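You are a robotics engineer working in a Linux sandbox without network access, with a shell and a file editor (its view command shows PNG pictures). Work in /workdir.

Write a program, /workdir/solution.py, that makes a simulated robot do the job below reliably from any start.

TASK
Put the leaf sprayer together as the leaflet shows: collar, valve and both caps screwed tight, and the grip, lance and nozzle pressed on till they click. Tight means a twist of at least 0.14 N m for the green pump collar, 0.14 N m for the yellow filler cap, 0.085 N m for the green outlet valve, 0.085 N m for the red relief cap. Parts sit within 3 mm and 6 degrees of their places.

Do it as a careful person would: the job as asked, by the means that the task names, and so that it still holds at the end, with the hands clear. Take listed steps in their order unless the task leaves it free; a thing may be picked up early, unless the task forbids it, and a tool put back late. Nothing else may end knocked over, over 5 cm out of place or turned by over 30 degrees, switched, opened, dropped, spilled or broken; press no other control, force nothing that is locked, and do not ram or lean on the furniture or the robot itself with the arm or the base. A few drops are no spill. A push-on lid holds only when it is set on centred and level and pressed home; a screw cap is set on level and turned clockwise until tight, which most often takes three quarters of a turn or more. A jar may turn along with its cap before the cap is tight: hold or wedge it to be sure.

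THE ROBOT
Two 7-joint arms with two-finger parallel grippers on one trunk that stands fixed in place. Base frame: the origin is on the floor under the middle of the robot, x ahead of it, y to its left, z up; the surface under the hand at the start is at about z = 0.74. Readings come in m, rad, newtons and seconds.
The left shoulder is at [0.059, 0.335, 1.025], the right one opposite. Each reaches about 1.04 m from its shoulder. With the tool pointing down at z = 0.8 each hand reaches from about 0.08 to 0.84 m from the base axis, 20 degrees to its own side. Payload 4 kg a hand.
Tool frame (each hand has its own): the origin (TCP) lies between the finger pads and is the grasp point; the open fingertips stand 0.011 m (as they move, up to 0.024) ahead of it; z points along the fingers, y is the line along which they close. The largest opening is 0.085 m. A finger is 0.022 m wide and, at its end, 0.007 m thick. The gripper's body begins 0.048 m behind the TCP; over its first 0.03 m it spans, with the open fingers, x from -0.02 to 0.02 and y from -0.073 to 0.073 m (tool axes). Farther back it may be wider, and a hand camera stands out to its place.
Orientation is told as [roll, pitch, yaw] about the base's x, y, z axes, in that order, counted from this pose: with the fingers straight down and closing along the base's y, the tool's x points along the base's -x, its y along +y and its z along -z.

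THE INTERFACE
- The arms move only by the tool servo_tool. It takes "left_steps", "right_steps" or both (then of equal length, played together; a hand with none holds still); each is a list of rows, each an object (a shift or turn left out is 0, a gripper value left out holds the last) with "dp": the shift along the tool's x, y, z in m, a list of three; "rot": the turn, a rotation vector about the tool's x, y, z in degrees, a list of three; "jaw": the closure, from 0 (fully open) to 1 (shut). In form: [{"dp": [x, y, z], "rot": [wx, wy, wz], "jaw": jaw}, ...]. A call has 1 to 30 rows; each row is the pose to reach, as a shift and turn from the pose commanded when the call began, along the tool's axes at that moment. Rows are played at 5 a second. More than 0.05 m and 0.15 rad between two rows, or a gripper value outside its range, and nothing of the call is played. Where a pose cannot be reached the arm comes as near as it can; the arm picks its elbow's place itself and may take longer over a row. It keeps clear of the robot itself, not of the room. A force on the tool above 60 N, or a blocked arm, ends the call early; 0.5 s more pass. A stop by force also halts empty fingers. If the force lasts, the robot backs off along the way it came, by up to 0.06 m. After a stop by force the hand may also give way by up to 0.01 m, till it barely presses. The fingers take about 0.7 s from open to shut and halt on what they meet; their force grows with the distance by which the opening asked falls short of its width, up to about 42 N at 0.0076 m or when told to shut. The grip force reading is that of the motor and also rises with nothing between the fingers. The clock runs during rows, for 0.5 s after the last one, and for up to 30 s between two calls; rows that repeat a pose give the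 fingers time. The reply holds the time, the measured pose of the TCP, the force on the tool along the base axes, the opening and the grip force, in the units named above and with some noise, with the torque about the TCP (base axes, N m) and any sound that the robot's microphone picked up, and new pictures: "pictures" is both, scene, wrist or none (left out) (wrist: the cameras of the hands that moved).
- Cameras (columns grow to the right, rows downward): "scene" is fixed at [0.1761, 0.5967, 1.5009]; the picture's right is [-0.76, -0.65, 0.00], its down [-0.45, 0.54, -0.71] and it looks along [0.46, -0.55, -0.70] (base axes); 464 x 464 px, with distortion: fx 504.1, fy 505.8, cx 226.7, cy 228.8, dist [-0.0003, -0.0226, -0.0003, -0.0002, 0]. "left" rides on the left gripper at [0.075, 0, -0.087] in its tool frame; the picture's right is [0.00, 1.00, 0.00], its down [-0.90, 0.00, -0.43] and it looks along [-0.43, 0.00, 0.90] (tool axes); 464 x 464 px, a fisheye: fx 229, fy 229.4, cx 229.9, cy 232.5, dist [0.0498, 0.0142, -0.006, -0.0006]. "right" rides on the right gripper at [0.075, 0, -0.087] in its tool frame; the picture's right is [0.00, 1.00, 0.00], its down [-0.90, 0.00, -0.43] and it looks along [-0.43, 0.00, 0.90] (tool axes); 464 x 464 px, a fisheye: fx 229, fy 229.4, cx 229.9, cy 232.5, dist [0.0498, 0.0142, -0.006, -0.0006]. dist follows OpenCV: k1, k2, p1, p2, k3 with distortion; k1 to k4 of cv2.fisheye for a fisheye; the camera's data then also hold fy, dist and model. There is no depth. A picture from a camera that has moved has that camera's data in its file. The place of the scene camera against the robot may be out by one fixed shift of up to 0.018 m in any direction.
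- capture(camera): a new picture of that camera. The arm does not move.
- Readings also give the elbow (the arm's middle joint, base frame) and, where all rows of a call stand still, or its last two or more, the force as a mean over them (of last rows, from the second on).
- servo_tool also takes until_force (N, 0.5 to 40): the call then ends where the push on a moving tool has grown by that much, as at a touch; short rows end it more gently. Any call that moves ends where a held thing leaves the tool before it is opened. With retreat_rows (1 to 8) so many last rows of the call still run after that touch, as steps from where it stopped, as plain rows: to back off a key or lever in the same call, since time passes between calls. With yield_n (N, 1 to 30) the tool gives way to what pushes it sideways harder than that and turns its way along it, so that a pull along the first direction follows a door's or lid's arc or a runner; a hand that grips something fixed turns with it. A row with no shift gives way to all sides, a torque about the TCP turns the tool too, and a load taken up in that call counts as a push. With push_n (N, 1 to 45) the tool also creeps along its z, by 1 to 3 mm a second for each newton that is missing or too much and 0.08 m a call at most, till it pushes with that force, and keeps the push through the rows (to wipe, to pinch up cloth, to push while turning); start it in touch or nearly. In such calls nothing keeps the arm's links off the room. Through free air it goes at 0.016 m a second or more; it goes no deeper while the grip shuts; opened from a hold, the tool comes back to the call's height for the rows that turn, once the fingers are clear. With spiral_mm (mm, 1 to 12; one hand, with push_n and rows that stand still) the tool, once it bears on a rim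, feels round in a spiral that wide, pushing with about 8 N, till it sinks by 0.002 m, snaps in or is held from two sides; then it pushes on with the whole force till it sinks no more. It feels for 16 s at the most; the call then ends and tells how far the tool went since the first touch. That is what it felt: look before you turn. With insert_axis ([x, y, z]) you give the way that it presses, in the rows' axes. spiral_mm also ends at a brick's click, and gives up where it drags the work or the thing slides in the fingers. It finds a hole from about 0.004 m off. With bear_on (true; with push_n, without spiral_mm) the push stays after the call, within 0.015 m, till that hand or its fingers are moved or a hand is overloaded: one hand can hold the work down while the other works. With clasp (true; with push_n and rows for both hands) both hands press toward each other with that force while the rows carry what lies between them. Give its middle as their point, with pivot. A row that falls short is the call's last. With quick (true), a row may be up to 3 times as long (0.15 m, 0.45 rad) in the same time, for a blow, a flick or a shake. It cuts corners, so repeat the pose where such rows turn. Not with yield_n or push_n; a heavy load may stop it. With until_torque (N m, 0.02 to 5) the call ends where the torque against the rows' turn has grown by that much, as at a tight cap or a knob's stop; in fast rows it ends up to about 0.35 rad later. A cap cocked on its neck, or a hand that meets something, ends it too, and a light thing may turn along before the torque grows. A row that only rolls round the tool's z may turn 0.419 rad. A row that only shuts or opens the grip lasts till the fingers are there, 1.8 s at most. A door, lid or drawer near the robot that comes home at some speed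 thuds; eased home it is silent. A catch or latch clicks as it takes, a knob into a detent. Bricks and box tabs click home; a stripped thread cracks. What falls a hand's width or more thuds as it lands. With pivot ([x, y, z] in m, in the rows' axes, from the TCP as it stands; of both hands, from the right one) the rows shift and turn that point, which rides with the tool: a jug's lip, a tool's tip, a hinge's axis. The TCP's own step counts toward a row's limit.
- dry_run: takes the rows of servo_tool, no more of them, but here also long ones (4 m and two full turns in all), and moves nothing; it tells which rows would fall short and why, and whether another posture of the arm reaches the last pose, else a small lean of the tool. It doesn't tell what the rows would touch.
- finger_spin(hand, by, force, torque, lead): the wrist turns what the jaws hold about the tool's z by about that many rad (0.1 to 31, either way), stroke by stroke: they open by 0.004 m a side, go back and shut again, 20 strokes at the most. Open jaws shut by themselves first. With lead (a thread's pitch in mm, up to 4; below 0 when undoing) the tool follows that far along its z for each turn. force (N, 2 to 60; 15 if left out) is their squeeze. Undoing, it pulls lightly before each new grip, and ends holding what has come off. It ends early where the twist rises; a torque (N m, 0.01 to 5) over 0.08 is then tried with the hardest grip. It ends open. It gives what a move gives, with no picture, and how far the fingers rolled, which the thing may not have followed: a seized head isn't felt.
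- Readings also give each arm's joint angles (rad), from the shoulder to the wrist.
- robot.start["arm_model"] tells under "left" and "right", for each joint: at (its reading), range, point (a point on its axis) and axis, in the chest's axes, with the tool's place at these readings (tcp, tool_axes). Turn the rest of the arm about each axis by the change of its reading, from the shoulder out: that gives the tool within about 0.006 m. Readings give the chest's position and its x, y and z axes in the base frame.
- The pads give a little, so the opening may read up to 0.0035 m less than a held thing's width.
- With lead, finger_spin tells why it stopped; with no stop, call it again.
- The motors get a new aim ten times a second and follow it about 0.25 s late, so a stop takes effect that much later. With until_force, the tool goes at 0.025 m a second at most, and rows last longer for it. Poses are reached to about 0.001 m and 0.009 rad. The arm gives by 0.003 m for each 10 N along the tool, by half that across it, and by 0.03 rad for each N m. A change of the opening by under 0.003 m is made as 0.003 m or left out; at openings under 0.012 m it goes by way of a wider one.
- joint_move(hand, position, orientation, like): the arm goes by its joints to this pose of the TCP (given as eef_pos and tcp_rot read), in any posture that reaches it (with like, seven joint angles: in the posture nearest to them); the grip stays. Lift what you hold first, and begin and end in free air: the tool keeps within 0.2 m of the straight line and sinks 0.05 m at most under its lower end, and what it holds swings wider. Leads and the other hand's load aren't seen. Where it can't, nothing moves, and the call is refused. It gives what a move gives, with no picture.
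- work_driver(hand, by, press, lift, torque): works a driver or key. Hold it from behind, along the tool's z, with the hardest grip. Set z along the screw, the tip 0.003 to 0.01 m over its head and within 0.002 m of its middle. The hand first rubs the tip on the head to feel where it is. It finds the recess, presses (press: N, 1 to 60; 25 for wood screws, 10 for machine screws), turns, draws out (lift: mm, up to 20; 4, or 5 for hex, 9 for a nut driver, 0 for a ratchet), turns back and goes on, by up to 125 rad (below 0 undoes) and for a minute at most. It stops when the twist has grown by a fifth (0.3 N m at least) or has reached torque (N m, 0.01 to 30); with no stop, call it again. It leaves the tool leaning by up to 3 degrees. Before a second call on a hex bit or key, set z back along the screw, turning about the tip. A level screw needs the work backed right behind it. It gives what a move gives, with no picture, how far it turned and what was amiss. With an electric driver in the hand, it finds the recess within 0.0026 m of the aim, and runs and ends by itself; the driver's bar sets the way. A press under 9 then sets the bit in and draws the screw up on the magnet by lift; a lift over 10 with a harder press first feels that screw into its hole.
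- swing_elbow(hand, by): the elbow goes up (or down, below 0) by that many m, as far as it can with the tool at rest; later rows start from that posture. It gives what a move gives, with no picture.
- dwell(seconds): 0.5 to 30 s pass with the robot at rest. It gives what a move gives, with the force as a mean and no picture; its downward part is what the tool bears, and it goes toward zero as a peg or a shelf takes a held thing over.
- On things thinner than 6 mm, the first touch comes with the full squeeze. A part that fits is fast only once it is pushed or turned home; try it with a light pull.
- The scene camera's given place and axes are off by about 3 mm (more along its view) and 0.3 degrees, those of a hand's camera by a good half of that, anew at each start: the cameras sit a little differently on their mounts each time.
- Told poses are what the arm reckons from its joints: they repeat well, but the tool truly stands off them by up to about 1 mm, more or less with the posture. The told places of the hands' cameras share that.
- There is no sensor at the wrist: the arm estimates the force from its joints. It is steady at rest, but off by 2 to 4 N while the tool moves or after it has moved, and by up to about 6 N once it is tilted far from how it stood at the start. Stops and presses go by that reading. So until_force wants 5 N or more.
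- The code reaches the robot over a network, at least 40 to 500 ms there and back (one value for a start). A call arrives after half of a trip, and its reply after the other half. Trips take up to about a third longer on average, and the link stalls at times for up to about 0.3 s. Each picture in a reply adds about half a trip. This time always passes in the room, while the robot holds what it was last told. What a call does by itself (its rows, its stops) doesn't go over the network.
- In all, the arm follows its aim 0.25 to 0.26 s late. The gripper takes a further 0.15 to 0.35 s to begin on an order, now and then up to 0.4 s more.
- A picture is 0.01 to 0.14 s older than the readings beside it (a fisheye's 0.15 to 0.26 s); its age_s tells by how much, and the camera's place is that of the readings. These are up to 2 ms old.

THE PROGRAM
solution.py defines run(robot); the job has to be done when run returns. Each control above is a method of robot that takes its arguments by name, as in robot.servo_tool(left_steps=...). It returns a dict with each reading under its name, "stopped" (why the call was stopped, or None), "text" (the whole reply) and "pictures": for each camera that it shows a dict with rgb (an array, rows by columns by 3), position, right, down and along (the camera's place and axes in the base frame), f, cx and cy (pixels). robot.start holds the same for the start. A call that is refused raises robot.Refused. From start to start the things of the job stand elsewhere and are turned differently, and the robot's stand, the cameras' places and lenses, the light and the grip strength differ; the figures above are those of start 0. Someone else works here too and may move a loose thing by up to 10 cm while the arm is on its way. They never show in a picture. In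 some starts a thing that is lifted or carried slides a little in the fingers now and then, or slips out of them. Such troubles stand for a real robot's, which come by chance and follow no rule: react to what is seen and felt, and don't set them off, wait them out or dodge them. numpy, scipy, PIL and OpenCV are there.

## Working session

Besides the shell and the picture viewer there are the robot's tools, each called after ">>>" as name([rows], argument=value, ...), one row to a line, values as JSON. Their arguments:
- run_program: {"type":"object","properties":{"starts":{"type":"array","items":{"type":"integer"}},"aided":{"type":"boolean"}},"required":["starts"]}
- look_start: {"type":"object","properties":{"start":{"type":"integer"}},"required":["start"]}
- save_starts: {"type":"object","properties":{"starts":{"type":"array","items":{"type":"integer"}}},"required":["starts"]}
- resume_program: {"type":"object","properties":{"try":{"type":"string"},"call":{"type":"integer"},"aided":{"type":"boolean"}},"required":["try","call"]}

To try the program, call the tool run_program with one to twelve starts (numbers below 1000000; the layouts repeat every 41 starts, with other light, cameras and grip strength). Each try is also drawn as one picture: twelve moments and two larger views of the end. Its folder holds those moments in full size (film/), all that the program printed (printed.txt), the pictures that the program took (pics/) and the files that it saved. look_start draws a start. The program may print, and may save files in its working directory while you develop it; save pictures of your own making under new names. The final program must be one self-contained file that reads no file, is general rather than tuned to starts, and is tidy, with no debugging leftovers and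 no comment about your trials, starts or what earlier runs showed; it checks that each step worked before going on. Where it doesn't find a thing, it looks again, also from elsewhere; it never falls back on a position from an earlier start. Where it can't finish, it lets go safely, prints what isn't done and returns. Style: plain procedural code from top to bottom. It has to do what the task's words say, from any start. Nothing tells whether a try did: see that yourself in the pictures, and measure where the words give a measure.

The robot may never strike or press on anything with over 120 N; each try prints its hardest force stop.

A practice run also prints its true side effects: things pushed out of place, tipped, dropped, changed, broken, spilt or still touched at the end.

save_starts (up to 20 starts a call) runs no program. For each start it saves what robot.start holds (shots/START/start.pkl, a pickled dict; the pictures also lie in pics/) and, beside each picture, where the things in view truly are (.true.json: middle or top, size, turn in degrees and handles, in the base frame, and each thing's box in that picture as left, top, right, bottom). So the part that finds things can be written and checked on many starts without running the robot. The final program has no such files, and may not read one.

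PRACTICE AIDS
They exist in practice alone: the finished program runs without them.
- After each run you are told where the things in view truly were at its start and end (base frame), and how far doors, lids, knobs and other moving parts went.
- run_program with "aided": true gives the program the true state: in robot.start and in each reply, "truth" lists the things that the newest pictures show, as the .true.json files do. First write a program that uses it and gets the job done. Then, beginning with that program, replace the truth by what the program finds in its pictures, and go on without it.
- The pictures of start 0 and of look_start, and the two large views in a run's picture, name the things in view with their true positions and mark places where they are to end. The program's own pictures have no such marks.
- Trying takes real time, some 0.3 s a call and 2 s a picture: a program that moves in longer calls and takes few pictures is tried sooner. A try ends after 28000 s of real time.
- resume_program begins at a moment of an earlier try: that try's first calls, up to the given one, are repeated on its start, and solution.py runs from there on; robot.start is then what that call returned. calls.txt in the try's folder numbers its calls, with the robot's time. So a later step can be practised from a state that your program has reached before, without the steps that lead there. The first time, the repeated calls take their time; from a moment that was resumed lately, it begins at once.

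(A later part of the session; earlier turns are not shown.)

```bash
cd /workdir; cat dev/final.py; grep -n FINAL runs/031_start89/log.txt | cut -c1-250; grep -n FINAL runs/031_start88/log.txt | cut -c1-250; grep -n "MOUNT\|TROUBLE\|DEV\|has_dropped\|missing" runs/031_start95/log.txt | cut -c1-160 | sed -n 1,120p
```

```text
import sys,glob,re,numpy as np
HOME={'seal':115,'barrel':35,'ball':39,'plunger':58,'collar':105,'grip':155,'poppet':93,'strainer':70,'red cap':100.4,'yellow cap':101,'dip tube':15,'valve':100,'lance':147,'filter':225,'nozzle':225}
for f in sorted(glob.glob(f'/workdir/runs/{sys.argv[1]}/log.txt')):
    out=[]; t=open(f).read()
    for n,v,tl,y in re.findall(r'FINAL ([a-z ]+) TRUE seat \[([^]]*)\] tilt (\d+) relyaw (-?\d+)',t):
        v=np.array(v.split(),float); v[2]-=HOME[n]
        if n=='nozzle': v[0]+=7; out.append('nozyaw %s'%y)
        if np.hypot(*v[:2])>(3.3 if n=='valve' else 1.6) or abs(v[2])>1.1 or int(tl)>2: out.append('%s %s tilt %s'%(n,v.round(1).tolist(),tl))
    turned={}; step=None
    for l in t.split('\n'):
        if '=== MOUNT' in l: step=l.split('MOUNT ')[1][0]
        m=re.search(r'tank_follows \S+ turned (\d+)',l)
        if m: turned[step]=int(m[1])
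    k=re.search(r'FINAL tank \(\S+ (\S+),',t)
    print(f.split('/')[-2],len(re.findall('FINAL.*TRUE',t)),*out,list(turned.values()),'tank',k and float(k[1])+90,re.findall('END.*',t))
1069:1142.9 FINAL seal TRUE seat [ -1.4   0.1 115.4] tilt 0 relyaw -140
1070:1142.9 FINAL barrel TRUE seat [-1.4  0.1 35.4] tilt 0 relyaw 84
1071:1142.9 FINAL ball TRUE seat [-2.  -1.2 39. ] tilt 9 relyaw -98
1072:1142.9 FINAL plunger TRUE seat [-0.5  0.4 57.9] tilt 1 relyaw -28
1073:1142.9 FINAL collar TRUE seat [ -0.5   0.4 104.9] tilt 0 relyaw 161
1074:1142.9 FINAL grip TRUE seat [  0.1   1.7 154.9] tilt 1 relyaw -31
1075:1142.9 FINAL poppet TRUE seat [-0.1 -0.2 93.4] tilt 0 relyaw 97
1076:1142.9 FINAL strainer TRUE seat [-0.1 -0.  70.4] tilt 0 relyaw -60
1077:1142.9 FINAL red cap TRUE seat [ -0.1  -0.2 100.4] tilt 0 relyaw 1
1078:1142.9 FINAL yellow cap TRUE seat [ -0.1  -0.  100.9] tilt 0 relyaw -21
1079:1142.9 FINAL dip tube TRUE seat [-0.3  0.8 15.4] tilt 0 relyaw 34
1080:1142.9 FINAL valve TRUE seat [-2.9  1.9 99.9] tilt 0 relyaw -26
1081:1142.9 FINAL lance TRUE seat [ -0.3   0.8 146.9] tilt 0 relyaw 5
1082:1142.9 FINAL filter TRUE seat [  0.1  -0.1 224.9] tilt 0 relyaw -123
1083:1142.9 FINAL nozzle TRUE seat [ -7.5   0.  225.4] tilt 1 relyaw 0
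1084:1142.9 FINAL tank (161.0, -112.0, 104.9)
985:1160.2 FINAL seal TRUE seat [  0.5   0.3 115.4] tilt 0 relyaw 13
986:1160.2 FINAL barrel TRUE seat [ 0.5  0.3 35.4] tilt 0 relyaw -17
987:1160.2 FINAL ball TRUE seat [-0.7  1.  39. ] tilt 3 relyaw 113
988:1160.2 FINAL plunger TRUE seat [-0.4  0.  57.9] tilt 1 relyaw -71
989:1160.2 FINAL collar TRUE seat [  0.5   0.3 104.9] tilt 0 relyaw -2
990:1160.2 FINAL grip TRUE seat [ -0.1  -0.9 154.9] tilt 1 relyaw 48
991:1160.2 FINAL poppet TRUE seat [ 0.9  0.4 93.4] tilt 0 relyaw 108
992:1160.2 FINAL strainer TRUE seat [-0.2  1.  70.4] tilt 0 relyaw 26
993:1160.2 FINAL red cap TRUE seat [ -0.1   0.1 100.4] tilt 0 relyaw 98
994:1160.2 FINAL yellow cap TRUE seat [  0.1   0.  100.9] tilt 0 relyaw -86
995:1160.2 FINAL dip tube TRUE seat [ 0.1  0.2 15.4] tilt 0 relyaw 31
996:1160.2 FINAL valve TRUE seat [-1.8 -0.4 99.9] tilt 0 relyaw 7
997:1160.2 FINAL lance TRUE seat [  0.1   0.2 146.9] tilt 0 relyaw 8
998:1160.2 FINAL filter 
999:1160.2 FINAL nozzle TRUE seat [ -6.3   0.3 225.4] tilt 1 relyaw -1
1000:1160.2 FINAL tank (-2.0, -107.0, 104.9)
44:  54.9  search_parts missing [] cpu 68.3
45:  54.9 === MOUNT seal call 30
69: 105.2 === MOUNT barrel call 41
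71: 105.2 DEV DEEP barrel
83: 124.9  TROUBLE in travel the right hand was stopped on its way
84: 124.9  TROUBLE in bring the right hand was stopped on its way
85: 124.9  TROUBLE in insert the right hand was stopped on its way
95: 130.9  has_dropped_in False  cpu 0.0
100: 132.9   search_parts missing [] cpu 0.5
104: 138.7   search_parts missing [] cpu 2.5
112: 145.1 === MOUNT barrel call 59
123: 158.0  TROUBLE in travel the right hand was stopped on its way
124: 158.0  TROUBLE in bring the right hand was stopped on its way
125: 158.0  TROUBLE in insert the right hand was stopped on its way
135: 164.2  has_dropped_in False  cpu 0.0
140: 166.8   search_parts missing [] cpu 0.3
144: 172.1   search_parts missing ['barrel'] cpu 3.4
149: 182.9   search_parts missing ['barrel'] cpu 3.9
153: 191.2   search_parts missing ['barrel'] cpu 3.5
157: 198.0   search_parts missing [] cpu 5.1
161: 206.0   search_parts missing [] cpu 3.6
169: 212.7 === MOUNT barrel call 85
193: 243.3 === MOUNT ball call 97
215: 265.6 === MOUNT plunger call 108
236: 290.7  DEV OVER plunger 131.6154355476278
237: 290.7  TROUBLE in insert the plunger has slipped
251: 301.2   search_parts missing ['plunger'] cpu 0.4
255: 305.2   search_parts missing ['plunger'] cpu 3.2
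259: 313.2   search_parts missing ['plunger'] cpu 3.7
263: 319.6   search_parts missing ['plunger'] cpu 2.2
267: 324.7   search_parts missing ['plunger'] cpu 2.5
271: 330.0   search_parts missing ['plunger'] cpu 3.4
275: 337.6   search_parts missing ['plunger'] cpu 3.0
279: 343.3   search_parts missing ['plunger'] cpu 1.6
283: 348.0   search_parts missing ['plunger'] cpu 0.1
287: 350.7   search_parts missing ['plunger'] cpu 1.4
291: 358.1   search_parts missing ['plunger'] cpu 1.6
297: 366.9   search_parts missing ['plunger'] cpu 1.7
301: 371.4   search_parts missing ['plunger'] cpu 2.9
305: 377.6   search_parts missing ['plunger'] cpu 4.9
318: 405.7  has_dropped_in True TRUE seat [-4.   5.5 74.9] tilt 8 relyaw 6 cpu 37.2
319: 405.7 === MOUNT collar call 162
327: 414.9  TROUBLE in take the collar is not where it was
333: 419.6  has_dropped_in False  cpu 0.0
338: 422.9   search_parts missing [] cpu 0.3
342: 427.8   search_parts missing [] cpu 1.2
355: 447.1 === MOUNT collar call 178
470: 574.9 === MOUNT grip call 244
495: 606.0 === MOUNT poppet call 257
497: 606.0 DEV DEEP poppet
527: 633.4 === MOUNT strainer call 272
542: 657.3  TROUBLE in travel the right hand was stopped on its way
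543: 657.3  TROUBLE in bring the right hand was stopped on its way
544: 657.3  TROUBLE in set_down the right hand was stopped on its way
554: 663.8  has_dropped_in False  cpu 0.0
555: 663.8 === MOUNT strainer call 284
560: 666.4  search_parts missing [] cpu 0.7
564: 672.0  search_parts missing [] cpu 4.5
583: 703.0  DEV OVER strainer 108.59439624794693
584: 703.0  TROUBLE in insert the strainer has slipped
594: 711.8  has_dropped_in False  cpu 0.0
595: 711.8 === MOUNT strainer call 304
600: 715.0  search_parts missing ['strainer'] cpu 0.3
604: 719.0  search_parts missing [] cpu 2.2
608: 725.1  search_parts missing ['strainer'] cpu 3.8
612: 732.8  search_parts missing ['strainer'] cpu 2.0
616: 737.4  search_parts missing ['strainer'] cpu 1.7
620: 743.3  search_parts missing ['strainer'] cpu 1.8
624: 748.9  search_parts missing ['strainer'] cpu 1.2
628: 754.5  search_parts missing ['strainer'] cpu 2.1
632: 760.6  search_parts missing ['strainer'] cpu 2.4
636: 768.5  search_parts missing [] cpu 2.1
640: 774.6  search_parts missing ['strainer'] cpu 0.6
644: 780.3  search_parts missing ['strainer'] cpu 0.0
648: 784.6  search_parts missing ['strainer'] cpu 0.0
652: 791.8  search_parts missing ['strainer'] cpu 0.0
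656: 794.6  search_parts missing ['strainer'] cpu 0.0
660: 796.8  search_parts missing ['strainer'] cpu 0.0
666: 801.6  has_dropped_in False  cpu 0.0
667: 801.6 === MOUNT strainer call 338
672: 803.9  search_parts missing ['strainer'] cpu 0.3
676: 808.1  search_parts missing [] cpu 1.8
680: 814.3  search_parts missing ['strainer'] cpu 2.2
684: 820.9  search_parts missing ['strainer'] cpu 1.8
688: 825.6  search_parts missing ['strainer'] cpu 3.1
692: 833.4  search_parts missing ['strainer'] cpu 3.6
696: 840.6  search_parts missing ['strainer'] cpu 2.4
700: 847.5  search_parts missing ['strainer'] cpu 2.5
704: 853.9  search_parts missing ['strainer'] cpu 3.4
708: 862.7  search_parts missing [] cpu 2.6
712: 869.4  search_parts missing ['strainer'] cpu 0.7
716: 875.1  search_parts missing ['strainer'] cpu 0.0
720: 879.4  search_parts missing ['strainer'] cpu 0.0
724: 886.6  search_parts missing ['strainer'] cpu 0.0
728: 889.3  search_parts missing ['strainer'] cpu 0.0
732: 892.0  search_parts missing ['strainer'] cpu 0.0
738: 897.2  has_dropped_in False  cpu 0.0
739: 897.2 === MOUNT strainer call 372
744: 899.9  search_parts missing ['strainer'] cpu 1.0
748: 904.6  search_parts missing [] cpu 3.5
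752: 912.8  search_parts missing ['strainer'] cpu 4.1
756: 921.4  search_parts missing ['strainer'] cpu 3.5
760: 927.5  search_parts missing ['strainer'] cpu 5.4
764: 938.0  search_parts missing ['strainer'] cpu 5.4
768: 947.2  search_parts missing ['strainer'] cpu 2.7
772: 954.2  search_parts missing ['strainer'] cpu 2.3
776: 960.3  search_parts missing ['strainer'] cpu 3.1
780: 969.0  search_parts missing [] cpu 2.9
784: 975.8  search_parts missing ['strainer'] cpu 1.1
788: 982.0  search_parts missing ['strainer'] cpu 0.0
792: 986.3  search_parts missing ['strainer'] cpu 0.0
796: 993.8  search_parts missing ['strainer'] cpu 0.0
800: 996.5  search_parts missing ['strainer'] cpu 0.0
804: 999.2  search_parts missing ['strainer'] cpu 0.0
810:1004.5  has_dropped_in False  cpu 0.0
811:1004.5 === MOUNT strainer call 406
816:1007.2  search_parts missing ['strainer'] cpu 0.9
820:1012.1  search_parts missing [] cpu 3.8
824:1019.7  search_parts missing ['strainer'] cpu 3.7
828:1027.5  search_parts missing ['strainer'] cpu 2.8
```

```bash
cd /workdir; cat src/i_steps.py
```

```text
# ---------------------------------------------------------------- handling the parts

def holds(hand, width):
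    """Whether the fingers stand as far apart as a part of this width makes them."""
    return -3 < opening(hand) - width < 1.8


def let_go(hand, extra=8):
    """Opens the fingers a little and backs away."""
    state.held.pop(hand, None)
    set_jaws(hand, opening(hand) + extra)
    glide(hand, backed(state.aim[hand], 45), step=20)


def miss(name, words):
    """Notes that a part was not to be had where it seemed to lie, so that it is looked for anew. Gives the trouble."""
    state.lost[name] = middle(name, state.loose.pop(name))
    state.misses[name].append(state.lost[name])
    return Trouble(words % name)


def take(name, plan):
    """Measures a loose part from nearby, grips it and lifts it."""
    hand, before = plan.hand, state.loose[name]
    travel(hand, backed(before @ plan.grasp, 45), plan.width + plan.extra)
    if not look_closely(name, photograph(hand)):
        raise miss(name, "the %s is not where it was")
    tool = state.loose[name] @ plan.grasp
    far, bent = gap(before @ plan.grasp, tool)
    if far > 8 or bent > 10 or crowding(tool, plan.width, plan.extra, obstacles(name), bold=True) is None:
        raise Trouble("the %s lies otherwise than it seemed" % name)
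    if feel(hand, backed(tool, 36), tool) > 2.5:
        glide(hand, backed(tool, 45))
        raise miss(name, "the fingers met something on their way to the %s")
    set_jaws(hand, 0)
    if not holds(hand, plan.width):
        let_go(hand, max(plan.width + plan.extra - opening(hand), 8))
        raise miss(name, "the fingers missed the %s")
    state.held[hand], state.width, state.misses[name] = (name, inverse(plan.grasp)), plan.width, []
    del state.loose[name]
    glide(hand, shifted(state.aim[hand], 35 * Z), step=15)


def check_hold(hand, margin):
    """Looks how the part sits in the fingers. Gives the picture."""
    picture, name = photograph(hand), state.held[hand][0]
    if not holds(hand, state.width):
        raise Trouble("the %s has slipped" % name)
    look_in_hand(hand, picture, margin)
    return picture


def tool_for(hand, T):
    """The tool's pose that brings the held part to T; a round part may keep its turn about its axis."""
    name, H = state.held[hand]
    return spun_like(name, T, state.aim[hand] @ H) @ inverse(H)


def bring(hand, targets, margin=0.16):
    """Carries the held part to above the best of the targets. Gives the part's pose at that, and a picture."""
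    name = state.held[hand][0]
    for _ in range(3):
        place = plan_place(hand, targets)
        if place is None:
            raise Trouble("the %s cannot be set down in this grasp" % name)
        before = state.held[hand][1]
        travel(hand, shifted(place.tool, place.target.rise * Z))
        picture = check_hold(hand, margin)
        if name == "nozzle" and place.target.final and slant(place.tool) > 60:
            look_at_spout(hand)
        far, bent = gap(inverse(before), inverse(state.held[hand][1]))
        if far < 2.5 and bent < 4:
            break
    return place.target.pose @ turn(Z, place.spin), picture


def set_down(hand, targets):
    """Puts the held part down at one of the targets and looks how it has come to rest."""
    name = state.held[hand][0]
    target = bring(hand, targets)[0]
    feel(hand, tool_for(hand, shifted(target, -Z)), step=2.5)
    state.loose[name] = measured(hand) @ state.held[hand][1]
    let_go(hand)
    state.album = []
    if not look_closely(name, photograph(hand)):
        search_round(name, middle(name, state.loose[name]))


def lay_down(hand, lying, lift):
    """Lowers what a hand holds onto a clear spot till it touches. The fingers may touch sooner by lift."""
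    name = state.held[hand][0]
    place = plan_place(hand, stopovers(name, lying, lift))
    if place is None:
        raise Trouble("the %s cannot be set down in this grasp" % name)
    travel(hand, shifted(place.tool, place.target.rise * Z))
    feel(hand, shifted(place.tool, -(1 + lift) * Z))


def put_away(hand):
    """Frees a hand after a mishap: what is still between its fingers is set down first."""
    for lift, lying in itertools.product((0, 8, 20), (False, True)):
        if set_jaws(hand, 0) < 2 or attempt(lay_down, hand, lying, lift):
            break
    name, H = state.held[hand]
    state.lost[name] = middle(name, measured(hand) @ H)
    let_go(hand)


def push_clear(name):
    """Pushes a part out of a tight spot with the shut fingers."""
    push = plan_push(name)
    if push is None:
        raise miss(name, "no hand can take the %s")
    travel(push.hand, backed(push.start, 45), 0)
    if feel(push.hand, push.start) < 2.5:
        feel(push.hand, push.end)
    glide(push.hand, backed(measured(push.hand), 45))
    state.lost[name] = middle(name, state.loose.pop(name)) + (push.end - push.start)[:3, 3] / 2


def locate(name):
    """Whether it is known where a loose part lies; it is searched for if need be."""
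    return name in state.loose or search_round(name, state.lost[name])


def fetch(name):
    """Takes a part in a grasp that suits its place, setting it down on the way where that is needed. Gives the hand."""
    for _ in range(4):
        if not locate(name):
            raise Trouble("the %s is not to be seen" % name)
        plan = plan_fetch(name)
        if not plan:
            push_clear(name)
            continue
        take(name, plan)
        if plan.targets[0].final:
            return plan.hand
        set_down(plan.hand, plan.targets)
    raise Trouble("no grasp suits the %s" % name)


# ---------------------------------------------------------------- setting the parts on

def held_height(hand):
    """The height above the tank's bottom of the held part's lower end."""
    return (inverse(state.tank) @ measured(hand) @ state.held[hand][1])[2, 3]


def way_in(name):
    """The poses in the tank's frame by which a part goes onto its neck. The collar first meets the leaning rod."""
    part = PARTS[name]
    low = part["rest"] + (part["drop"] if name == "ball" else -6)
    if name != "collar":
        return [on_neck(name, z) for z in (part["mouth"] + 3, max(part["mouth"] - 5, low), low)]
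    rod = carry(state.mounted["plunger"], height("plunger") * Z)
    aside = (rod - on_neck(name, 0)[:3, 3]) * [1, 1, 0]
    return [shifted(on_neck(name, z), share * aside)
            for z, share in ((part["mouth"] + 3, 1), (rod[2] - 24, 1), (rod[2] - 32, 1), (rod[2] - 33, 0), (low, 0))]


def lower(hand, way, offset):
    """Lowers the held part along what is left of the way till it meets something: slowly where it enters."""
    poses, before = [], state.aim[hand]
    for T in way:
        if T[2, 3] < held_height(hand):
            tool = shifted(tool_for(hand, state.tank @ T), offset)
            poses, before = poses + line(before, tool, 2 if poses and gap(before, tool)[0] < 16 else 4.5), tool
    play(hand, poses, until_force=7)
    return held_height(hand)


def feel_for_hole(hand):
    """Bears lightly on a rim and goes round in a widening spiral. Gives the shift at which the part sank, or None."""
    touch, along = measured(hand), np.sqrt(np.arange(28) / 27)[:, None]
    spiral = 3.2 * along * (np.cos(15 * along) * X + np.sin(15 * along) * Y)
    for shifts in np.split(spiral, 7):
        play(hand, [pushing(hand, shifted(touch, by), 6) for by in shifts])
        if measured(hand)[2, 3] < touch[2, 3] - 2.5:
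            return shifts[-2]
    play(hand, [touch])
    return None


def insert(hand, name):
    """Sets the held part on its neck, and feels by how deep it goes whether it is in."""
    part, state.clicked = PARTS[name], False
    for margin in (0.16, 0.08, 0.04):
        target, picture = bring(hand, neck_targets(name, LEEWAY), margin)
        if not track_tank(picture):
            relocate_tank([hand])
            target = bring(hand, neck_targets(name, LEEWAY))[0]
        lowest, highest, offset = part["rest"] - 4.5, max(part["rest"] + 1, target[2, 3] - state.tank[2, 3]) + 2, 0 * X
        for rim in range(3):
            depth = lower(hand, way_in(name), offset)
            if state.clicked or lowest < depth < highest:
                return
            shift = feel_for_hole(hand) if depth > lowest and rim < 2 else None
            if shift is None:
                break
            offset = offset + shift
        glide(hand, shifted(state.aim[hand], max(part["mouth"] + 8 - held_height(hand), 5) * Z))
    if name == "plunger" and depth < lowest:
        take_back("ball")
    raise Trouble("the %s does not come to its seat" % name)


def ease_off(hand):
    """Takes the push off a tool that bears on something."""
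    way = line(state.aim[hand], measured(hand), 6)
    play(hand, way + way[-1:])


def press(hand):
    """Pushes straight down from where the tool stands, harder and harder till a click is heard."""
    for newtons in (16, 26, 36):
        if not state.clicked:
            way = line(state.aim[hand], pushing(hand, measured(hand), newtons), 3)
            play(hand, way + way[-1:] * 2)
    ease_off(hand)
    return state.clicked


def take_back(name):
    """Notes that a part is not on its neck after all."""
    state.lost[name] = middle(name, state.tank @ state.mounted.pop(name))


def sits(name, picture):
    """Looks whether a part sits on its neck: in the picture, and then from the side where that leaves a doubt."""
    pictures = [picture if track_tank(picture) else relocate_tank()]
    top = carry(state.tank @ state.mounted[name], (height(name) - 8) * Z)
    for look in range(3):
        if look:
            pictures += view(top, 55, unlike=pictures, slopes=(45, 180))
        if name == "ball" or name != "plunger" and look_at_seat(name, pictures):
            return True
    return name == "plunger" and look_at_rod(pictures[-2:])


def check_seat(name, picture):
    """A part that was felt to go in, but is not seen on its neck and is found lying about, counts as loose again."""
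    if sits(name, picture):
        return
    seat = state.mounted[name]
    take_back(name)
    if search_round(name, state.lost[name]):
        raise Trouble("the %s does not sit right" % name)
    state.mounted[name] = seat


def is_over_neck(name):
    """Whether a loose part was last seen over its neck."""
    last_seen = middle(name, state.loose[name]) if name in state.loose else state.lost[name]
    return np.hypot(*(carry(inverse(state.tank), last_seen)[:2] - PARTS[name]["neck"])) < 28


def has_dropped_in(name):
    """Whether a part that got away over its neck has dropped into its seat. It counts as mounted then.

    Too little shows of the ball and the plunger there, so these are first searched for elsewhere.
    """
    if name in ("ball", "plunger"):
        locate(name)
    if "home" in PARTS[name] or not is_over_neck(name):
        return False
    picture, state.mounted[name] = relocate_tank(), on_neck(name, PARTS[name]["rest"])
    if not sits(name, picture):
        del state.mounted[name]
        return False
    state.loose.pop(name, None)
    return True


# ---------------------------------------------------------------- screwing

def wind(hand, tool, axis, degrees, newtons):
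    """Bears down on the gripped cap and turns it clockwise. Gives the tool's new pose."""
    goal = pushing(hand, tool, newtons)
    if gap(goal, state.aim[hand])[0] > 2:
        play(hand, line(state.aim[hand], goal, 5) + [goal])
    way = [shifted(swung(tool, axis, -by), -by / 360 * THREAD_LEAD * Z)
           for by in np.linspace(0, degrees, int(np.ceil(degrees / 8)) + 1)[1:]]
    if not play(hand, [pushing(hand, T, newtons) for T in way + way[-1:]]):
        raise Trouble("the hand was stopped as it turned")
    return way[-1]


def tank_follows(hand, axis, degrees):
    """By how many degrees the tank has turned along with a cap."""
    before = state.tank
    turned = [swung(before, axis, -by) for by in np.arange(min(degrees, 8), degrees + 1, 8)]
    if not track_tank(photograph(hand), turned):
        raise Trouble("the tank is not where it was")
    return wrapped(heading(before[:3, 0]) - heading(state.tank[:3, 0]))


def stroke(name, plan, tool):
    """Grips the cap and turns it as far as the hand goes. True if it is tight then.

    The hand bears down meanwhile, so that friction holds the tank against twice the twist that is asked for.
    The cap is tight where the tank, so held, begins to turn along; that is watched for in small steps.
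    """
    part, hand, axis, left = PARTS[name], plan.hand, (tool @ inverse(plan.grasp))[:3, 3], plan.span
    set_jaws(hand, 0)
    try:
        if not holds(hand, part["width"]):
            raise Trouble("the fingers missed the %s" % name)
        while left >= 4:
            degrees = min(left, np.clip(FREE_TURN - state.turned[name], 4, 110))
            tool = wind(hand, tool, axis, degrees, 2 * part["twist"] / TANK_HOLD - TANK_WEIGHT)
            followed = tank_follows(hand, axis, degrees)
            state.turned[name] += degrees - followed
            state.mounted[name][2, 3] = max(part["rest"] - state.turned[name] / 360 * THREAD_LEAD, part["home"])
            if followed > 0.55 * degrees and left < plan.span:
                return True
            left -= degrees
        return False
    finally:
        ease_off(hand)
        set_jaws(hand, part["width"] + 9)
        settle(hand)


def screw(name):
    """Turns a cap clockwise, stroke by stroke, till it is tight."""
    plan = plan_stroke(name)
    if plan is None:
        raise Trouble("no hand can turn the %s" % name)
    hand = plan.hand

    def first_pose():
        return state.tank @ on_neck(name, state.mounted[name][2, 3]) @ turn(Z, plan.yaw) @ plan.grasp

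    travel(hand, backed(first_pose(), 40), PARTS[name]["width"] + 9)
    for count in range(1000 // plan.span + 1):
        expected = first_pose()
        if not track_tank(photograph(hand)) or gap(expected, first_pose())[0] > (3.5 if count else 8):
            raise Trouble("the tank is not where it was")
        tool = first_pose()
        if feel(hand, *[backed(tool, 32)][count:], tool) > 2.5:
            raise Trouble("the fingers met something on their way to the %s" % name)
        if stroke(name, plan, tool):
            state.tight.add(name)
            glide(hand, backed(state.aim[hand], 40))
            return
        end = state.aim[hand]
        axis, back = (end @ inverse(plan.grasp))[:3, 3], (heading(tool[:3, 1]) - heading(end[:3, 1])) % 360
        way = [swung(end, axis, by) for by in np.linspace(0, back, int(back / 8.2) + 2)[1:]]
        play(hand, way + way[-1:])
        settle(hand)
    raise Trouble("the %s does not get tight" % name)


# ---------------------------------------------------------------- the job

def is_pressed(name):
    return "home" in PARTS[name] and "twist" not in PARTS[name]


def mount(name):
    """One step of the leaflet."""
    part = PARTS[name]
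    if name not in state.mounted:
        hand = fetch(name)
        insert(hand, name)
        if is_pressed(name) and not press(hand):
            raise Trouble("the %s does not click" % name)
        state.mounted[name], state.turned[name] = on_neck(name, part["home" if is_pressed(name) else "rest"]), 0
        if name == "collar":
            state.mounted["plunger"] = on_neck("plunger", PARTS["plunger"]["rest"])
        let_go(hand)
        if not is_pressed(name):
            check_seat(name, photograph(hand))
    if "twist" in part:
        screw(name)


def recover(name):
    """After a step has gone wrong: frees the hands, and looks at the tank, this part and the loose one under it."""
    for hand in list(state.held):
        put_away(hand)
    relocate_tank()
    if name in state.mounted or has_dropped_in(name):
        return
    below = [n for n in state.mounted if PARTS[n]["neck"] == PARTS[name]["neck"]]
    if below and "home" not in PARTS[below[-1]] and locate(name) and not is_over_neck(name):
        check_seat(below[-1], relocate_tank())


def begin(robot):
    state.robot, state.reading, state.clicked, state.at_work = robot, robot.start, False, None
    state.aim, state.mount = {hand: measured(hand) for hand in HANDS}, {hand: np.eye(4) for hand in HANDS}
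    state.held, state.loose, state.lost, state.mounted, state.turned, state.white = {}, {}, {}, {}, {}, {}
    state.tank, state.board, state.album, state.tight = None, None, [], set()
    state.shunned, state.misses = {hand: [] for hand in HANDS}, {name: [] for name in PARTS}


def run(robot):
    begin(robot)
    if attempt(survey) or attempt(survey):
        tries = dict.fromkeys(PARTS, 0)
        while to_do() and tries[to_do()[0]] < 9:
            name = to_do()[0]
            tries[name] += 1
            if attempt(mount, name):
                state.shunned = {hand: [] for hand in HANDS}
            else:
                attempt(recover, name)
    for hand in HANDS:
        attempt(park, hand)
    print("Not done: " + ", ".join(to_do()) if to_do() else "The sprayer is put together.")
```

```bash
cd /workdir; cat src/g_look.py src/f_find.py
```

```text
# ---------------------------------------------------------------- looking round

def photograph(hand):
    return developed(hand, state.robot.capture(camera=hand)["pictures"][hand])


def view(target, distance, hands=HANDS, unlike=(), slopes=(0, 180)):
    """Takes a hand to where it sees the target, if possible not as in the pictures unlike. Gives a list of pictures."""
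    for _ in range(2):
        choice = viewpoint(np.array(target, float), distance, hands, [camera(p)[:3, 3] for p in unlike], slopes)
        if choice and attempt(travel, *choice):
            return [photograph(choice[0])]
    return []


def track_tank(picture, others=()):
    """Updates the tank's pose from a picture that shows it about where it was, or at one of the others. False if not.

    A view from the side tells the distance badly, so it serves only to check that the tank has stood still.
    """
    things, held = assembly(), carried()
    starts = [shifted(T, (BOARD_TOP - T[2, 3]) * Z) for T in (state.tank, *others)]
    fits = [fit(things, T, [picture], held, [6, 6, 0.7, 0.1, 0.1, 4], reaches=(10, 6, 3, 2, 1.5)) for T in starts]
    score, T = max(((support(things, T, [picture], held), T) for T in fits), key=lambda f: f[0])
    if angle(camera(picture)[:3, 2], -Z) > 45 and not others:
        T = fit(things, starts[0], [picture], held, [0.2, 0.2, 0.7, 0.05, 0.05, 0.2], reaches=(3, 2, 1.5))
        if support(things, T, [picture], held) < score - 0.15:
            return False
    if score > 0.45:
        state.tank = pose(T[:3, 3]) @ turn(Z, heading(T[:3, 0]))
    return score > 0.45


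def find_tank(hands=HANDS):
    """Looks for the tank from high above, from one place after the other. Gives the last picture."""
    pictures = []
    for target in ((600, -50), (560, -200), (560, 150), (700, -100), (480, 0)):
        pictures += view((*target, BOARD_TOP + TANK_HEIGHT), 200, hands, pictures)
        T = search_tank(pictures) if pictures else None
        if T is not None:
            state.tank = T
            return pictures[-1]
    raise Trouble("the tank is not to be seen")


def calibrate(hand):
    """Looks at the tank from three sides to learn the camera's white and its true place on the hand."""
    pictures = []
    for _ in range(3):
        pictures += view(carry(state.tank, 115 * Z), 55, [hand], pictures)
        if pictures and not track_tank(pictures[-1]):
            raise Trouble("the tank is not where it was")
    if len(pictures) > 1:
        balance_white(pictures)
        state.tank = fit(assembly(), shifted(state.tank, (BOARD_TOP - state.tank[2, 3]) * Z), pictures, NOTHING,
                         [6, 6, 0.05, 0.05, 0.05, 4], reaches=(6, 4, 3, 2, 1.5, 1.5), with_camera=True)
    return pictures


def survey():
    """Finds the tank, the board under it, the leaflet and the loose parts."""
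    first = [developed(hand, state.reading["pictures"][hand]) for hand in HANDS]
    for picture in first:
        state.white[picture.hand] = np.float32([1.04, 1, 0.93]) * np.percentile(picture.rgb[..., 0], 97)
    state.tank = search_tank(first)
    if state.tank is None:
        find_tank()
    state.board, state.leaflet, state.at_work = state.tank, (-150, 600), "left"
    for hand, side in (("right", -1), ("left", 1)):
        for _ in range(3):
            try:
                state.album += calibrate(hand)
                break
            except Trouble:
                find_tank()
        if gap(state.board, state.tank)[0] < 12:
            state.board = state.tank
        for x, y in ((130, 90), (70, 330), (-130, 330), (-150, 90)):
            state.album += view(carry(state.board, (x, side * y, 0)), 210, [hand])
    state.leaflet, state.lost = search_leaflet(state.album), dict.fromkeys(PARTS, carry(state.board, -150 * X))
    search_parts(list(PARTS), state.album)


def spot(name, place, distance):
    """Looks at a place, not as in the last picture, and searches the last pictures for a part. True if it is found."""
    pictures = view((*place[:2], floor_under(place)), distance, unlike=state.album[-1:])
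    if pictures:
        state.album += pictures
        track_tank(pictures[0])
        search_parts([name], state.album[-3:])
    return name in state.loose


def search_round(name, near):
    """Looks for a part in ever wider circles round a place. True if it is found, and seen again from elsewhere."""
    state.loose.pop(name, None)
    state.album, state.lost[name] = [], near
    places = [near] * 2 + [carry(state.board, (x, y, 0)) for x in (-150, 110, -300) for y in (-330, -110, 110, 330)]
    for place in sorted(places, key=lambda p: np.linalg.norm(p - near)):
        if spot(name, place, 190) and spot(name, middle(name, state.loose.pop(name)), 130):
            return True
    state.misses[name] = []
    return False


def look_closely(name, picture):
    """Measures a loose part anew in a picture from nearby. False if it is not about where it was.

    Less is asked of a view from low down, which shows the part's unlit side, and of a part that has been found
    again where it was given up before: it may glare from here.
    """
    T, things, blockers = state.loose[name], {name: np.eye(4)}, screens(name)
    earlier = [p for p in best_views(name, T, state.album, 3) if support(things, T, [p], blockers) > 0.4]
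    state.album.append(picture)
    upright = [pose(middle(name, T) - height(name) / 2 * Z)] if T[2, 2] < 0.97 else []
    T = max((measure(name, U, [picture] + earlier) for U in [T] + upright), key=lambda f: f[0])[1]
    T = fit(things, T, [picture], blockers, [1.5, 1.5, 0.1, 0.3, 0.3, 3], pose(middle(name, T)), (3, 2, 1.5))
    low = angle(unit(camera(picture)[:3, 3] - middle(name, T)), Z) > 55
    score = support(things, T, [picture], blockers) + overlap(name, T, picture, blockers) / 2
    if score < (0.46 if low else 0.58) - 2 * doubt(name, state.loose[name]):
        return False
    state.loose[name] = spun_like(name, T, state.loose[name])
    return True


def look_in_hand(hand, picture, margin):
    """Measures how the part sits in the fingers. That it has slid, or also tipped, has to fit better by the margin."""
    name, H = state.held[hand]
    tool, things, swivel = measured(hand), {name: np.eye(4)}, 0.1 if name == "ball" else 1
    level = unit(np.cross(tool[:3, 1], Z))
    contact = pose(carry(tool, (tip(opening(hand)) - 6) * Z), np.c_[level, tool[:3, 1], np.cross(level, tool[:3, 1])])
    away, best = unit(middle(name, tool @ H) - camera(picture)[:3, 3]), -1
    for slack, reaches in (([0.3, 0.5, 1, 0.3 * swivel, 0.3 * swivel, swivel], (3, 2, 1.5)),
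                           ([1.5, 1, 1.5, 0.1, 0.1, swivel], (9, 6, 4, 3, 2, 1.5)),
                           ([3, 1, 4, swivel, 9 * swivel, 3 * swivel], (16, 12, 9, 6, 4, 3, 2, 1.5))):
        T = fit(things, tool @ H, [picture], NOTHING, slack, contact, reaches)
        score = max(support(things, shifted(T, by * away), [picture], NOTHING, False) for by in (0, 2))
        if score > best + margin:
            state.held[hand] = name, spun_like(name, inverse(tool) @ T, H)
        best = max(best, score)


def relocate_tank(hands=HANDS):
    """Looks at the tank from above where it was, and searches for it if it is not there. Gives a picture of it."""
    pictures = view(carry(state.tank, 115 * Z), 110, hands)
    return pictures[0] if pictures and track_tank(pictures[0]) else find_tank(hands)


def look_at_rod(pictures):
    """The plunger leans in the barrel till the collar is on: measures which way. False if it is not there."""
    things, foot = {"plunger": np.eye(4)}, state.tank @ on_neck("plunger", PARTS["plunger"]["rest"]) @ pose(5 * Z)
    blockers = placed(state.tank, tank_solids("plunger"))
    leans = [(way, lean) for lean in (0.5, 2, 3.5, 5, 6.5, 8)
             for way in np.linspace(0, 360, int(4 * lean), endpoint=False)]
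    poses = [foot @ turn(Z, way) @ turn(Y, lean) @ pose(-5 * Z) for way, lean in leans]
    poses = sorted(poses, key=lambda T: -support(things, T, pictures, blockers))[:5]
    poses = [fit(things, T, pictures, blockers, [0.4, 0.4, 1, 2, 2, 0.1], foot, (3, 2, 1.5)) for T in poses]
    score, T = max(((support(things, T, pictures, blockers), T) for T in poses), key=lambda f: f[0])
    state.mounted["plunger"] = inverse(state.tank) @ T
    return score > 0.33


def look_at_spout(hand):
    """Measures from above, with the other hand's camera, which way the held nozzle points.

    A nozzle that is taken lying may roll between the fingers, and they hide its spout from their own camera.
    """
    name, H = state.held[hand]
    T, things, state.at_work = measured(hand) @ H, {name: np.eye(4)}, other(hand)
    pictures = view(carry(T, (12, 0, SPOUT_HEIGHT)), 70, [other(hand)], slopes=(0, 0))
    if pictures:
        fits = [fit(things, T @ turn(Z, by), pictures, NOTHING, [2, 2, 1, 0.5, 0.5, 10]) for by in range(-24, 25, 12)]
        score, U = max(((support(things, U, pictures, NOTHING), U) for U in fits), key=lambda f: f[0])
        if score > 0.45:
            state.held[hand] = name, H @ turn(Z, heading(T[:3, :3].T @ U[:3, 0]))
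    park(other(hand))
    state.at_work = hand


def look_at_seat(name, pictures):
    """Whether the pictures show a part sitting on its neck: centred, level and low enough."""
    things, blockers = {name: np.eye(4)}, placed(state.tank, tank_solids(name))
    seat = state.tank @ state.mounted[name]
    T = fit(things, seat, pictures, blockers, [0.5, 0.5, 4, 1.5, 1.5, 10], seat @ pose(height(name) / 2 * Z))
    x, y, z = middle(name, T) - middle(name, seat)
    in_place = np.hypot(x, y) < 3 and -7 < z < 4.5 and angle(T[:3, 2], Z) < 12
    return in_place and support(things, T, pictures, blockers) > 0.38


# ---------------------------------------------------------------- finding things in pictures

def assembly():
    return {"tank": np.eye(4), **state.mounted}


def balance_white(pictures):
    """Takes the brighter part of the tank's top for white."""
    top = carry(state.tank, [(x, y, TANK_HEIGHT) for x in (-46, -38, 38, 46) for y in (-88, -75, -30, 30, 75, 88)])
    seen = []
    for picture in pictures:
        pixels = project(picture, top)
        keep = in_frame(picture, pixels) & ~hidden(picture.hands, camera(picture)[:3, 3], top, 3)
        seen.append(shades(picture, pixels[None])[0, keep])
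    seen = np.vstack(seen)
    if len(seen) > 8:
        state.white[pictures[0].hand] *= np.median(seen[seen.min(1) >= np.percentile(seen.min(1), 60)], axis=0)


def whiteness(pictures, grid, blockers=NOTHING):
    """From -1 to 1 for a table of points: how white the pictures show them. 0 for a point that none shows."""
    votes, views = np.zeros((2, *grid.shape[:2]), np.float32)
    for picture in pictures:
        pixels, solids = project(picture, grid), np.vstack([picture.hands, blockers])
        covered = hidden(solids, camera(picture)[:3, 3], grid.reshape(-1, 3), 2).reshape(votes.shape)
        valid = in_frame(picture, pixels) & ~covered
        votes += valid * (2 * likeness("white", shades(picture, pixels)) - 1)
        views += valid
    return votes / np.maximum(views, 1)


def search_leaflet(pictures):
    """Looks for the white sheet behind the board. Gives how far it reaches to the right and to the left."""
    sideways = np.arange(-450, 750, 5)
    grid = np.stack(np.meshgrid(0, sideways, np.arange(50, 200, 10)), -1)[:, 0]
    white = whiteness(pictures, carry(leaflet_plane(), grid), placed(state.tank, tank_solids())).mean(1)
    centre = sideways[np.convolve(white, np.ones(LEAFLET_WIDTH // 5), "same").argmax()]
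    return centre - LEAFLET_WIDTH / 2 - 15, centre + LEAFLET_WIDTH / 2 + 15


def search_tank(pictures):
    """Looks for the tank's white oblong in a view from above that is made of the pictures. Gives its pose or None."""
    grid = np.stack(np.meshgrid(np.arange(330, 950, 6), np.arange(-480, 480, 6), BOARD_TOP + TANK_HEIGHT), -1)[:, :, 0]
    white, peaks = whiteness(pictures, grid), []
    patch = np.stack(np.meshgrid(*[np.arange(-150, 151, 6)] * 2, 0), -1)[:, :, 0]
    for yaw in range(0, 180, 6):
        beyond = (abs(patch @ turn(Z, yaw)[:3, :3]) - [60, 100, 99]).max(-1)
        match = cv2.filter2D(white, -1, np.float32((beyond < 0) * 1.6 - (beyond < 24) * 0.6))
        at = np.unravel_index(match.argmax(), match.shape)
        peaks.append((match[at], pose(grid[at] - TANK_HEIGHT * Z) @ turn(Z, yaw)))
    starts = [T @ turn(Z, flip) for _, T in sorted(peaks, key=lambda g: -g[0])[:2] for flip in (0, 180)]
    found = [fit(assembly(), T, pictures, NOTHING, [15, 15, 0.5, 0.1, 0.1, 8], None, (14, 10, 6, 4, 2)) for T in starts]
    scores = [support(assembly(), T, pictures, NOTHING) for T in found]
    return found[np.argmax(scores)] if max(scores) > 0.45 else None


@functools.lru_cache(None)
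def resting_ways(name, leaning=False):
    """The ways in which a part can rest on a flat top, or also lean: its tilt, and the height of its middle."""
    z, r = np.array([(s[k], s[2 - 3 * k]) for s in PARTS[name]["sections"] for k in (0, 1)]).T
    tilts = np.radians(np.arange(181))[:, None]
    above = (r * np.sin(tilts) - (z - np.average(z, weights=r ** 2)) * np.cos(tilts)).max(1)
    low = [0] if name in ("ball", "seal") else list(np.flatnonzero(above == ndimage.minimum_filter1d(above, 9)))
    low += [25, 45, 65, 90, 115, 135, 155] if leaning and name != "ball" else []
    return [(int(t), (r * np.sin(tilts[t]) - (z - height(name) / 2) * np.cos(tilts[t])).max()) for t in low]


def at_rest(name, way, place, yaw, spin=0):
    """The pose of a part that rests in this way with its middle above the place."""
    return pose(place + way[1] * Z) @ turn(Z, yaw) @ turn(Y, way[0]) @ turn(Z, spin) @ pose(-height(name) / 2 * Z)


def resting_poses(name, place, leaning):
    for way in resting_ways(name, leaning):
        lying, sided = 0 < way[0] < 180, name == "nozzle"
        for yaw in range(0, 360, 30) if lying or sided else [0]:
            for spin in (79, -79) if lying and sided else [0]:
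                yield at_rest(name, way, place, yaw, spin)


def patches(name, picture, blockers):
    """The patches in the picture that could be the part: their distances, the floor under them, their directions."""
    coloured = [(s, colour) for s, colour in zip(PARTS[name]["sections"], PARTS[name]["colours"]) if colour]
    sizes = sum(2 * (s[1] - s[0]) * s[2] for s, _ in coloured), np.pi * max(s[2] for s, _ in coloured) ** 2
    mask = np.uint8(likeness(coloured[0][1], picture.rgb / state.white[picture.hand]) > 0.5)
    eye, blockers = camera(picture)[:3, 3], np.vstack([picture.hands, blockers])
    if coloured[0][1] == "white":
        white_things = np.vstack([leaflet(), placed(state.tank, tank_solids()[:2])])
        mask[mask > 0] = ~hidden(white_things, eye, eye + 900 * sight(picture, np.argwhere(mask)[:, ::-1]), 2)
    _, _, stats, centres = cv2.connectedComponentsWithStats(cv2.morphologyEx(mask, cv2.MORPH_CLOSE, np.ones((3, 3))))
    for area, centre in zip(stats[1:, 4] / picture.focal.prod(), centres[1:]):
        way = sight(picture, centre) if area > 3e-4 and in_frame(picture, centre) else Z
        for level in (TABLE_TOP, BOARD_TOP, BOARD_TOP + TANK_HEIGHT) if way[2] < -0.3 else ():
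            far = (level + 14 - eye[2]) / way[2]
            place = eye + far * way
            if (250 < place[0] < 1000 and abs(place[1]) < 750 and 0.2 * min(sizes) < area * far ** 2 < 2 * sum(sizes)
                    and level in floors_near(place) and not hidden(blockers, eye, (place - 25 * way)[None])[0]):
                yield far, place - 14 * Z, way


def guesses(name, picture, place, way, leaning):
    """Resting poses that put the coloured portion of the part on the line of sight."""
    pieces = [(carry(frame, (s[0] + s[1]) / 2 * Z), (s[1] - s[0]) * s[2])
              for frame, s, colour in turned_pieces(name) if colour != "plain"]
    centre = sum(p * area for p, area in pieces) / sum(area for _, area in pieces)
    eye = camera(picture)[:3, 3]
    for T in resting_poses(name, place, leaning):
        for c in carry(T, [centre, (height(name) - 4) * Z][:1 + (T[2, 2] > 0.99 and height(name) > 50)]):
            yield shifted(T, eye + way * (c[2] - eye[2]) / way[2] - c)


def flipped(name, T):
    return T @ pose(height(name) * Z) @ turn(X, 180)


def end_for_end(name, T, pictures):
    """Whether a cap lies the other way round than T has it: its open end is dark in the middle, its top is not."""
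    bore, radius, vote = PARTS[name]["holes"][0][1], PARTS[name]["sections"][0][2], 0
    for picture in pictures:
        eye = camera(picture)[:3, 3]
        for z, side in ((0, -1), (height(name), 1)):
            rings = [circle(T, z, r, "")[0] for r in (0.6 * bore, (bore + radius) / 2)]
            toward = eye - carry(T, z * Z)
            facing = side * T[:3, 2] @ unit(toward)
            covered = hidden(np.vstack([picture.hands, screens(name)]), eye, rings[1]).mean()
            if facing > 0.25 and covered < 0.2 and in_frame(picture, project(picture, rings[1])).all():
                inner, outer = (np.median(shades(picture, project(picture, ring)[None]).max(2)) for ring in rings)
                vote += side * np.clip(0.77 - inner / (outer + 1e-3), -0.25, 0.25) * facing / (toward @ toward)
    return vote > 0


def fit_resting(name, T, pictures, reaches=(9, 6, 3, 2, 1.5)):
    """Fits a part that rests on a flat top, beginning with the resting pose that is nearest to T."""
    centre, yaw, swivel = middle(name, T), heading(T[:3, 2]), 0.1 if name == "ball" else 10
    way = min(resting_ways(name), key=lambda w: abs(w[0] - angle(T[:3, 2], Z)))
    place = np.r_[centre[:2], min(floors_near(centre, 5), key=lambda z: abs(z + way[1] - centre[2]))]
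    T = at_rest(name, way, place, yaw, heading(at_rest(name, way, place, yaw)[:3, :3].T @ T[:3, 0]))
    slack = [5, 5, 0.1, swivel if 0 < way[0] < 180 else 0.1, 0.1, swivel]
    return fit({name: np.eye(4)}, T, pictures, screens(name), slack, pose(middle(name, T)) @ turn(Z, yaw), reaches)


def plausibility(name, T, pictures):
    """Up to 1; less for a part that would be sunk in something, mostly hidden, or tall and standing on its head."""
    solids = np.vstack([floors(), leaflet(), placed(state.tank, tank_solids()[:1]), stands(name, -3)])
    blockers = screens(name)
    sunk, on_its_head = clearance(solids, carry(T, part_skin(name))) < -4.5, height(name) > 80 and T[2, 2] < -0.9
    shown = max(share_shown({name: np.eye(4)}, T, picture, blockers) for picture in pictures)
    return (1 - 0.4 * sunk) * (1 - 0.2 * on_its_head) * min(0.5 + shown, 1)


def measure(name, T, pictures):
    """Fits a loose part freely and as resting on a flat top, a lying one also end for end. Gives score and pose."""
    things, blockers, swivel = {name: np.eye(4)}, screens(name), 0.1 if name == "ball" else 10
    slack = [8, 8, 2, swivel, swivel, 2 * swivel]
    free = fit(things, T, pictures, blockers, slack, pose(middle(name, T)))
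    if name == "nozzle":
        turned = [fit(things, free @ turn(Z, by), pictures, blockers, slack, pose(middle(name, T)))
                  for by in range(40, 360, 40)]
        free = max([free] + turned, key=lambda U: support(things, U, pictures, blockers))
    length = 10 + height(name) / 2 * np.hypot(*free[:2, 2]) + PARTS[name]["sections"][0][2]
    propped = len(set(floors_near(middle(name, free), length))) > 1 or (
        clearance(blockers, carry(free, part_skin(name))) < 3 and free[2, 2] < 0.97)
    fits = [(0.94 if propped else 0.8, free), (1, fit_resting(name, free, pictures, (5, 3, 2, 1.5))),
            (1, fit_resting(name, T, pictures))]
    if name not in ("ball", "seal") and abs(free[2, 2]) < 0.5:
        fits.append((0.92, fit_resting(name, flipped(name, free), pictures)))
    scores = np.array([[support(things, U, pictures, blockers, in_colour) for in_colour in (True, False)]
                       for _, U in fits])
    scores *= [[weight * plausibility(name, U, pictures)] for weight, U in fits]
    best = scores.sum(1).argmax()
    T = fits[best][1]
    if name == "seal" and T[2, 2] < 0 or name == "red cap" and end_for_end(name, T, pictures):
        T = flipped(name, T)
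    return scores[best][0], T


def best_views(name, T, pictures, count=4):
    blockers = screens(name)
    return sorted(pictures, key=lambda p: -share_shown({name: np.eye(4)}, T, p, blockers)
                  / np.linalg.norm(camera(p)[:3, 3] - T[:3, 3]))[:count]


def candidates(name, pictures, leaning):
    """Scores and poses for all that might be the part in the pictures. With leaning, odd poses are tried too."""
    blockers, groups = screens(name), []
    spots = [(*patch, picture) for picture in pictures for patch in patches(name, picture, blockers)]
    for _, place, way, picture in sorted(spots, key=lambda s: s[0]):
        group = next((g for g in groups if np.linalg.norm(g[0][1] - place) < 22), None)
        if group is None:
            groups.append([(picture, place, way)])
        else:
            group.append((picture, place, way))
    likely = [[state.board @ pose((*STANDS[name][:2], 0))]] if name in STANDS else []
    if name == "nozzle" and "filter" in state.mounted:
        likely.append([state.tank @ on_neck(name, PARTS[name]["rest"])])
    for group in groups:
        likely.append([])
        for picture, place, way in group[:2]:
            rough = [(overlap(name, T, picture, blockers), T) for T in guesses(name, picture, place, way, leaning)]
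            best = sorted(rough, key=lambda r: r[0])[-4 - 6 * leaning:]
            likely[-1] += [T for score, T in best + rough[:1] if score > 0.15]
    ranked = []
    for poses in filter(None, likely):
        views = best_views(name, poses[0], pictures, 3)
        rough = [(np.mean([overlap(name, T, p, blockers) for p in views]), T) for T in poses]
        ranked.append(sorted(rough, key=lambda r: -r[0]))
    for group in sorted(ranked, key=lambda g: -g[0][0])[:5]:
        tried = []
        for score, T in group:
            alike = any(gap(T, U)[1] < 20 and gap(T, U)[0] < 6 for U in tried)
            if score > 0.1 and not alike and (len(tried) < 3 + 3 * leaning or T[2, 2] > 0.99):
                tried.append(T)
                yield measure(name, T, best_views(name, T, pictures))


def doubt(name, T):
    """Each time that a part could not be taken at a place counts against its being there."""
    return 0.12 * sum(np.linalg.norm(place - middle(name, T)) < 15 for place in state.misses[name])


def clashes(name, T):
    """Whether another loose part lies where this one would."""
    taken = np.vstack([NOTHING] + [placed(P, part_solids(n)) for n, P in state.loose.items()])
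    return clearance(taken, carry(T, part_skin(name))) < -3 or clearance(taken, middle(name, T)[None]) < 2


def search_parts(names, pictures):
    """Looks for the loose parts in the pictures and notes where they lie. The least doubtful part chooses first."""
    found, leaning = {}, len(names) == 1 and len(pictures) > 1
    for name in names:
        options = [(score - doubt(name, T), T) for score, T in candidates(name, pictures, leaning)]
        found[name] = sorted(options, key=lambda c: -c[0])
    while True:
        for name, options in found.items():
            options[:] = [(score, T) for score, T in options
                          if score > 0.42 and name not in state.loose and not clashes(name, T)]
        leads = {name: options[0][0] - max([0.3] + [score for score, T in options if gap(T, options[0][1])[0] > 120])
                 for name, options in found.items() if options}
        if not leads:
            return
        name = max(leads, key=leads.get)
        state.loose[name] = found[name][0][1]
```

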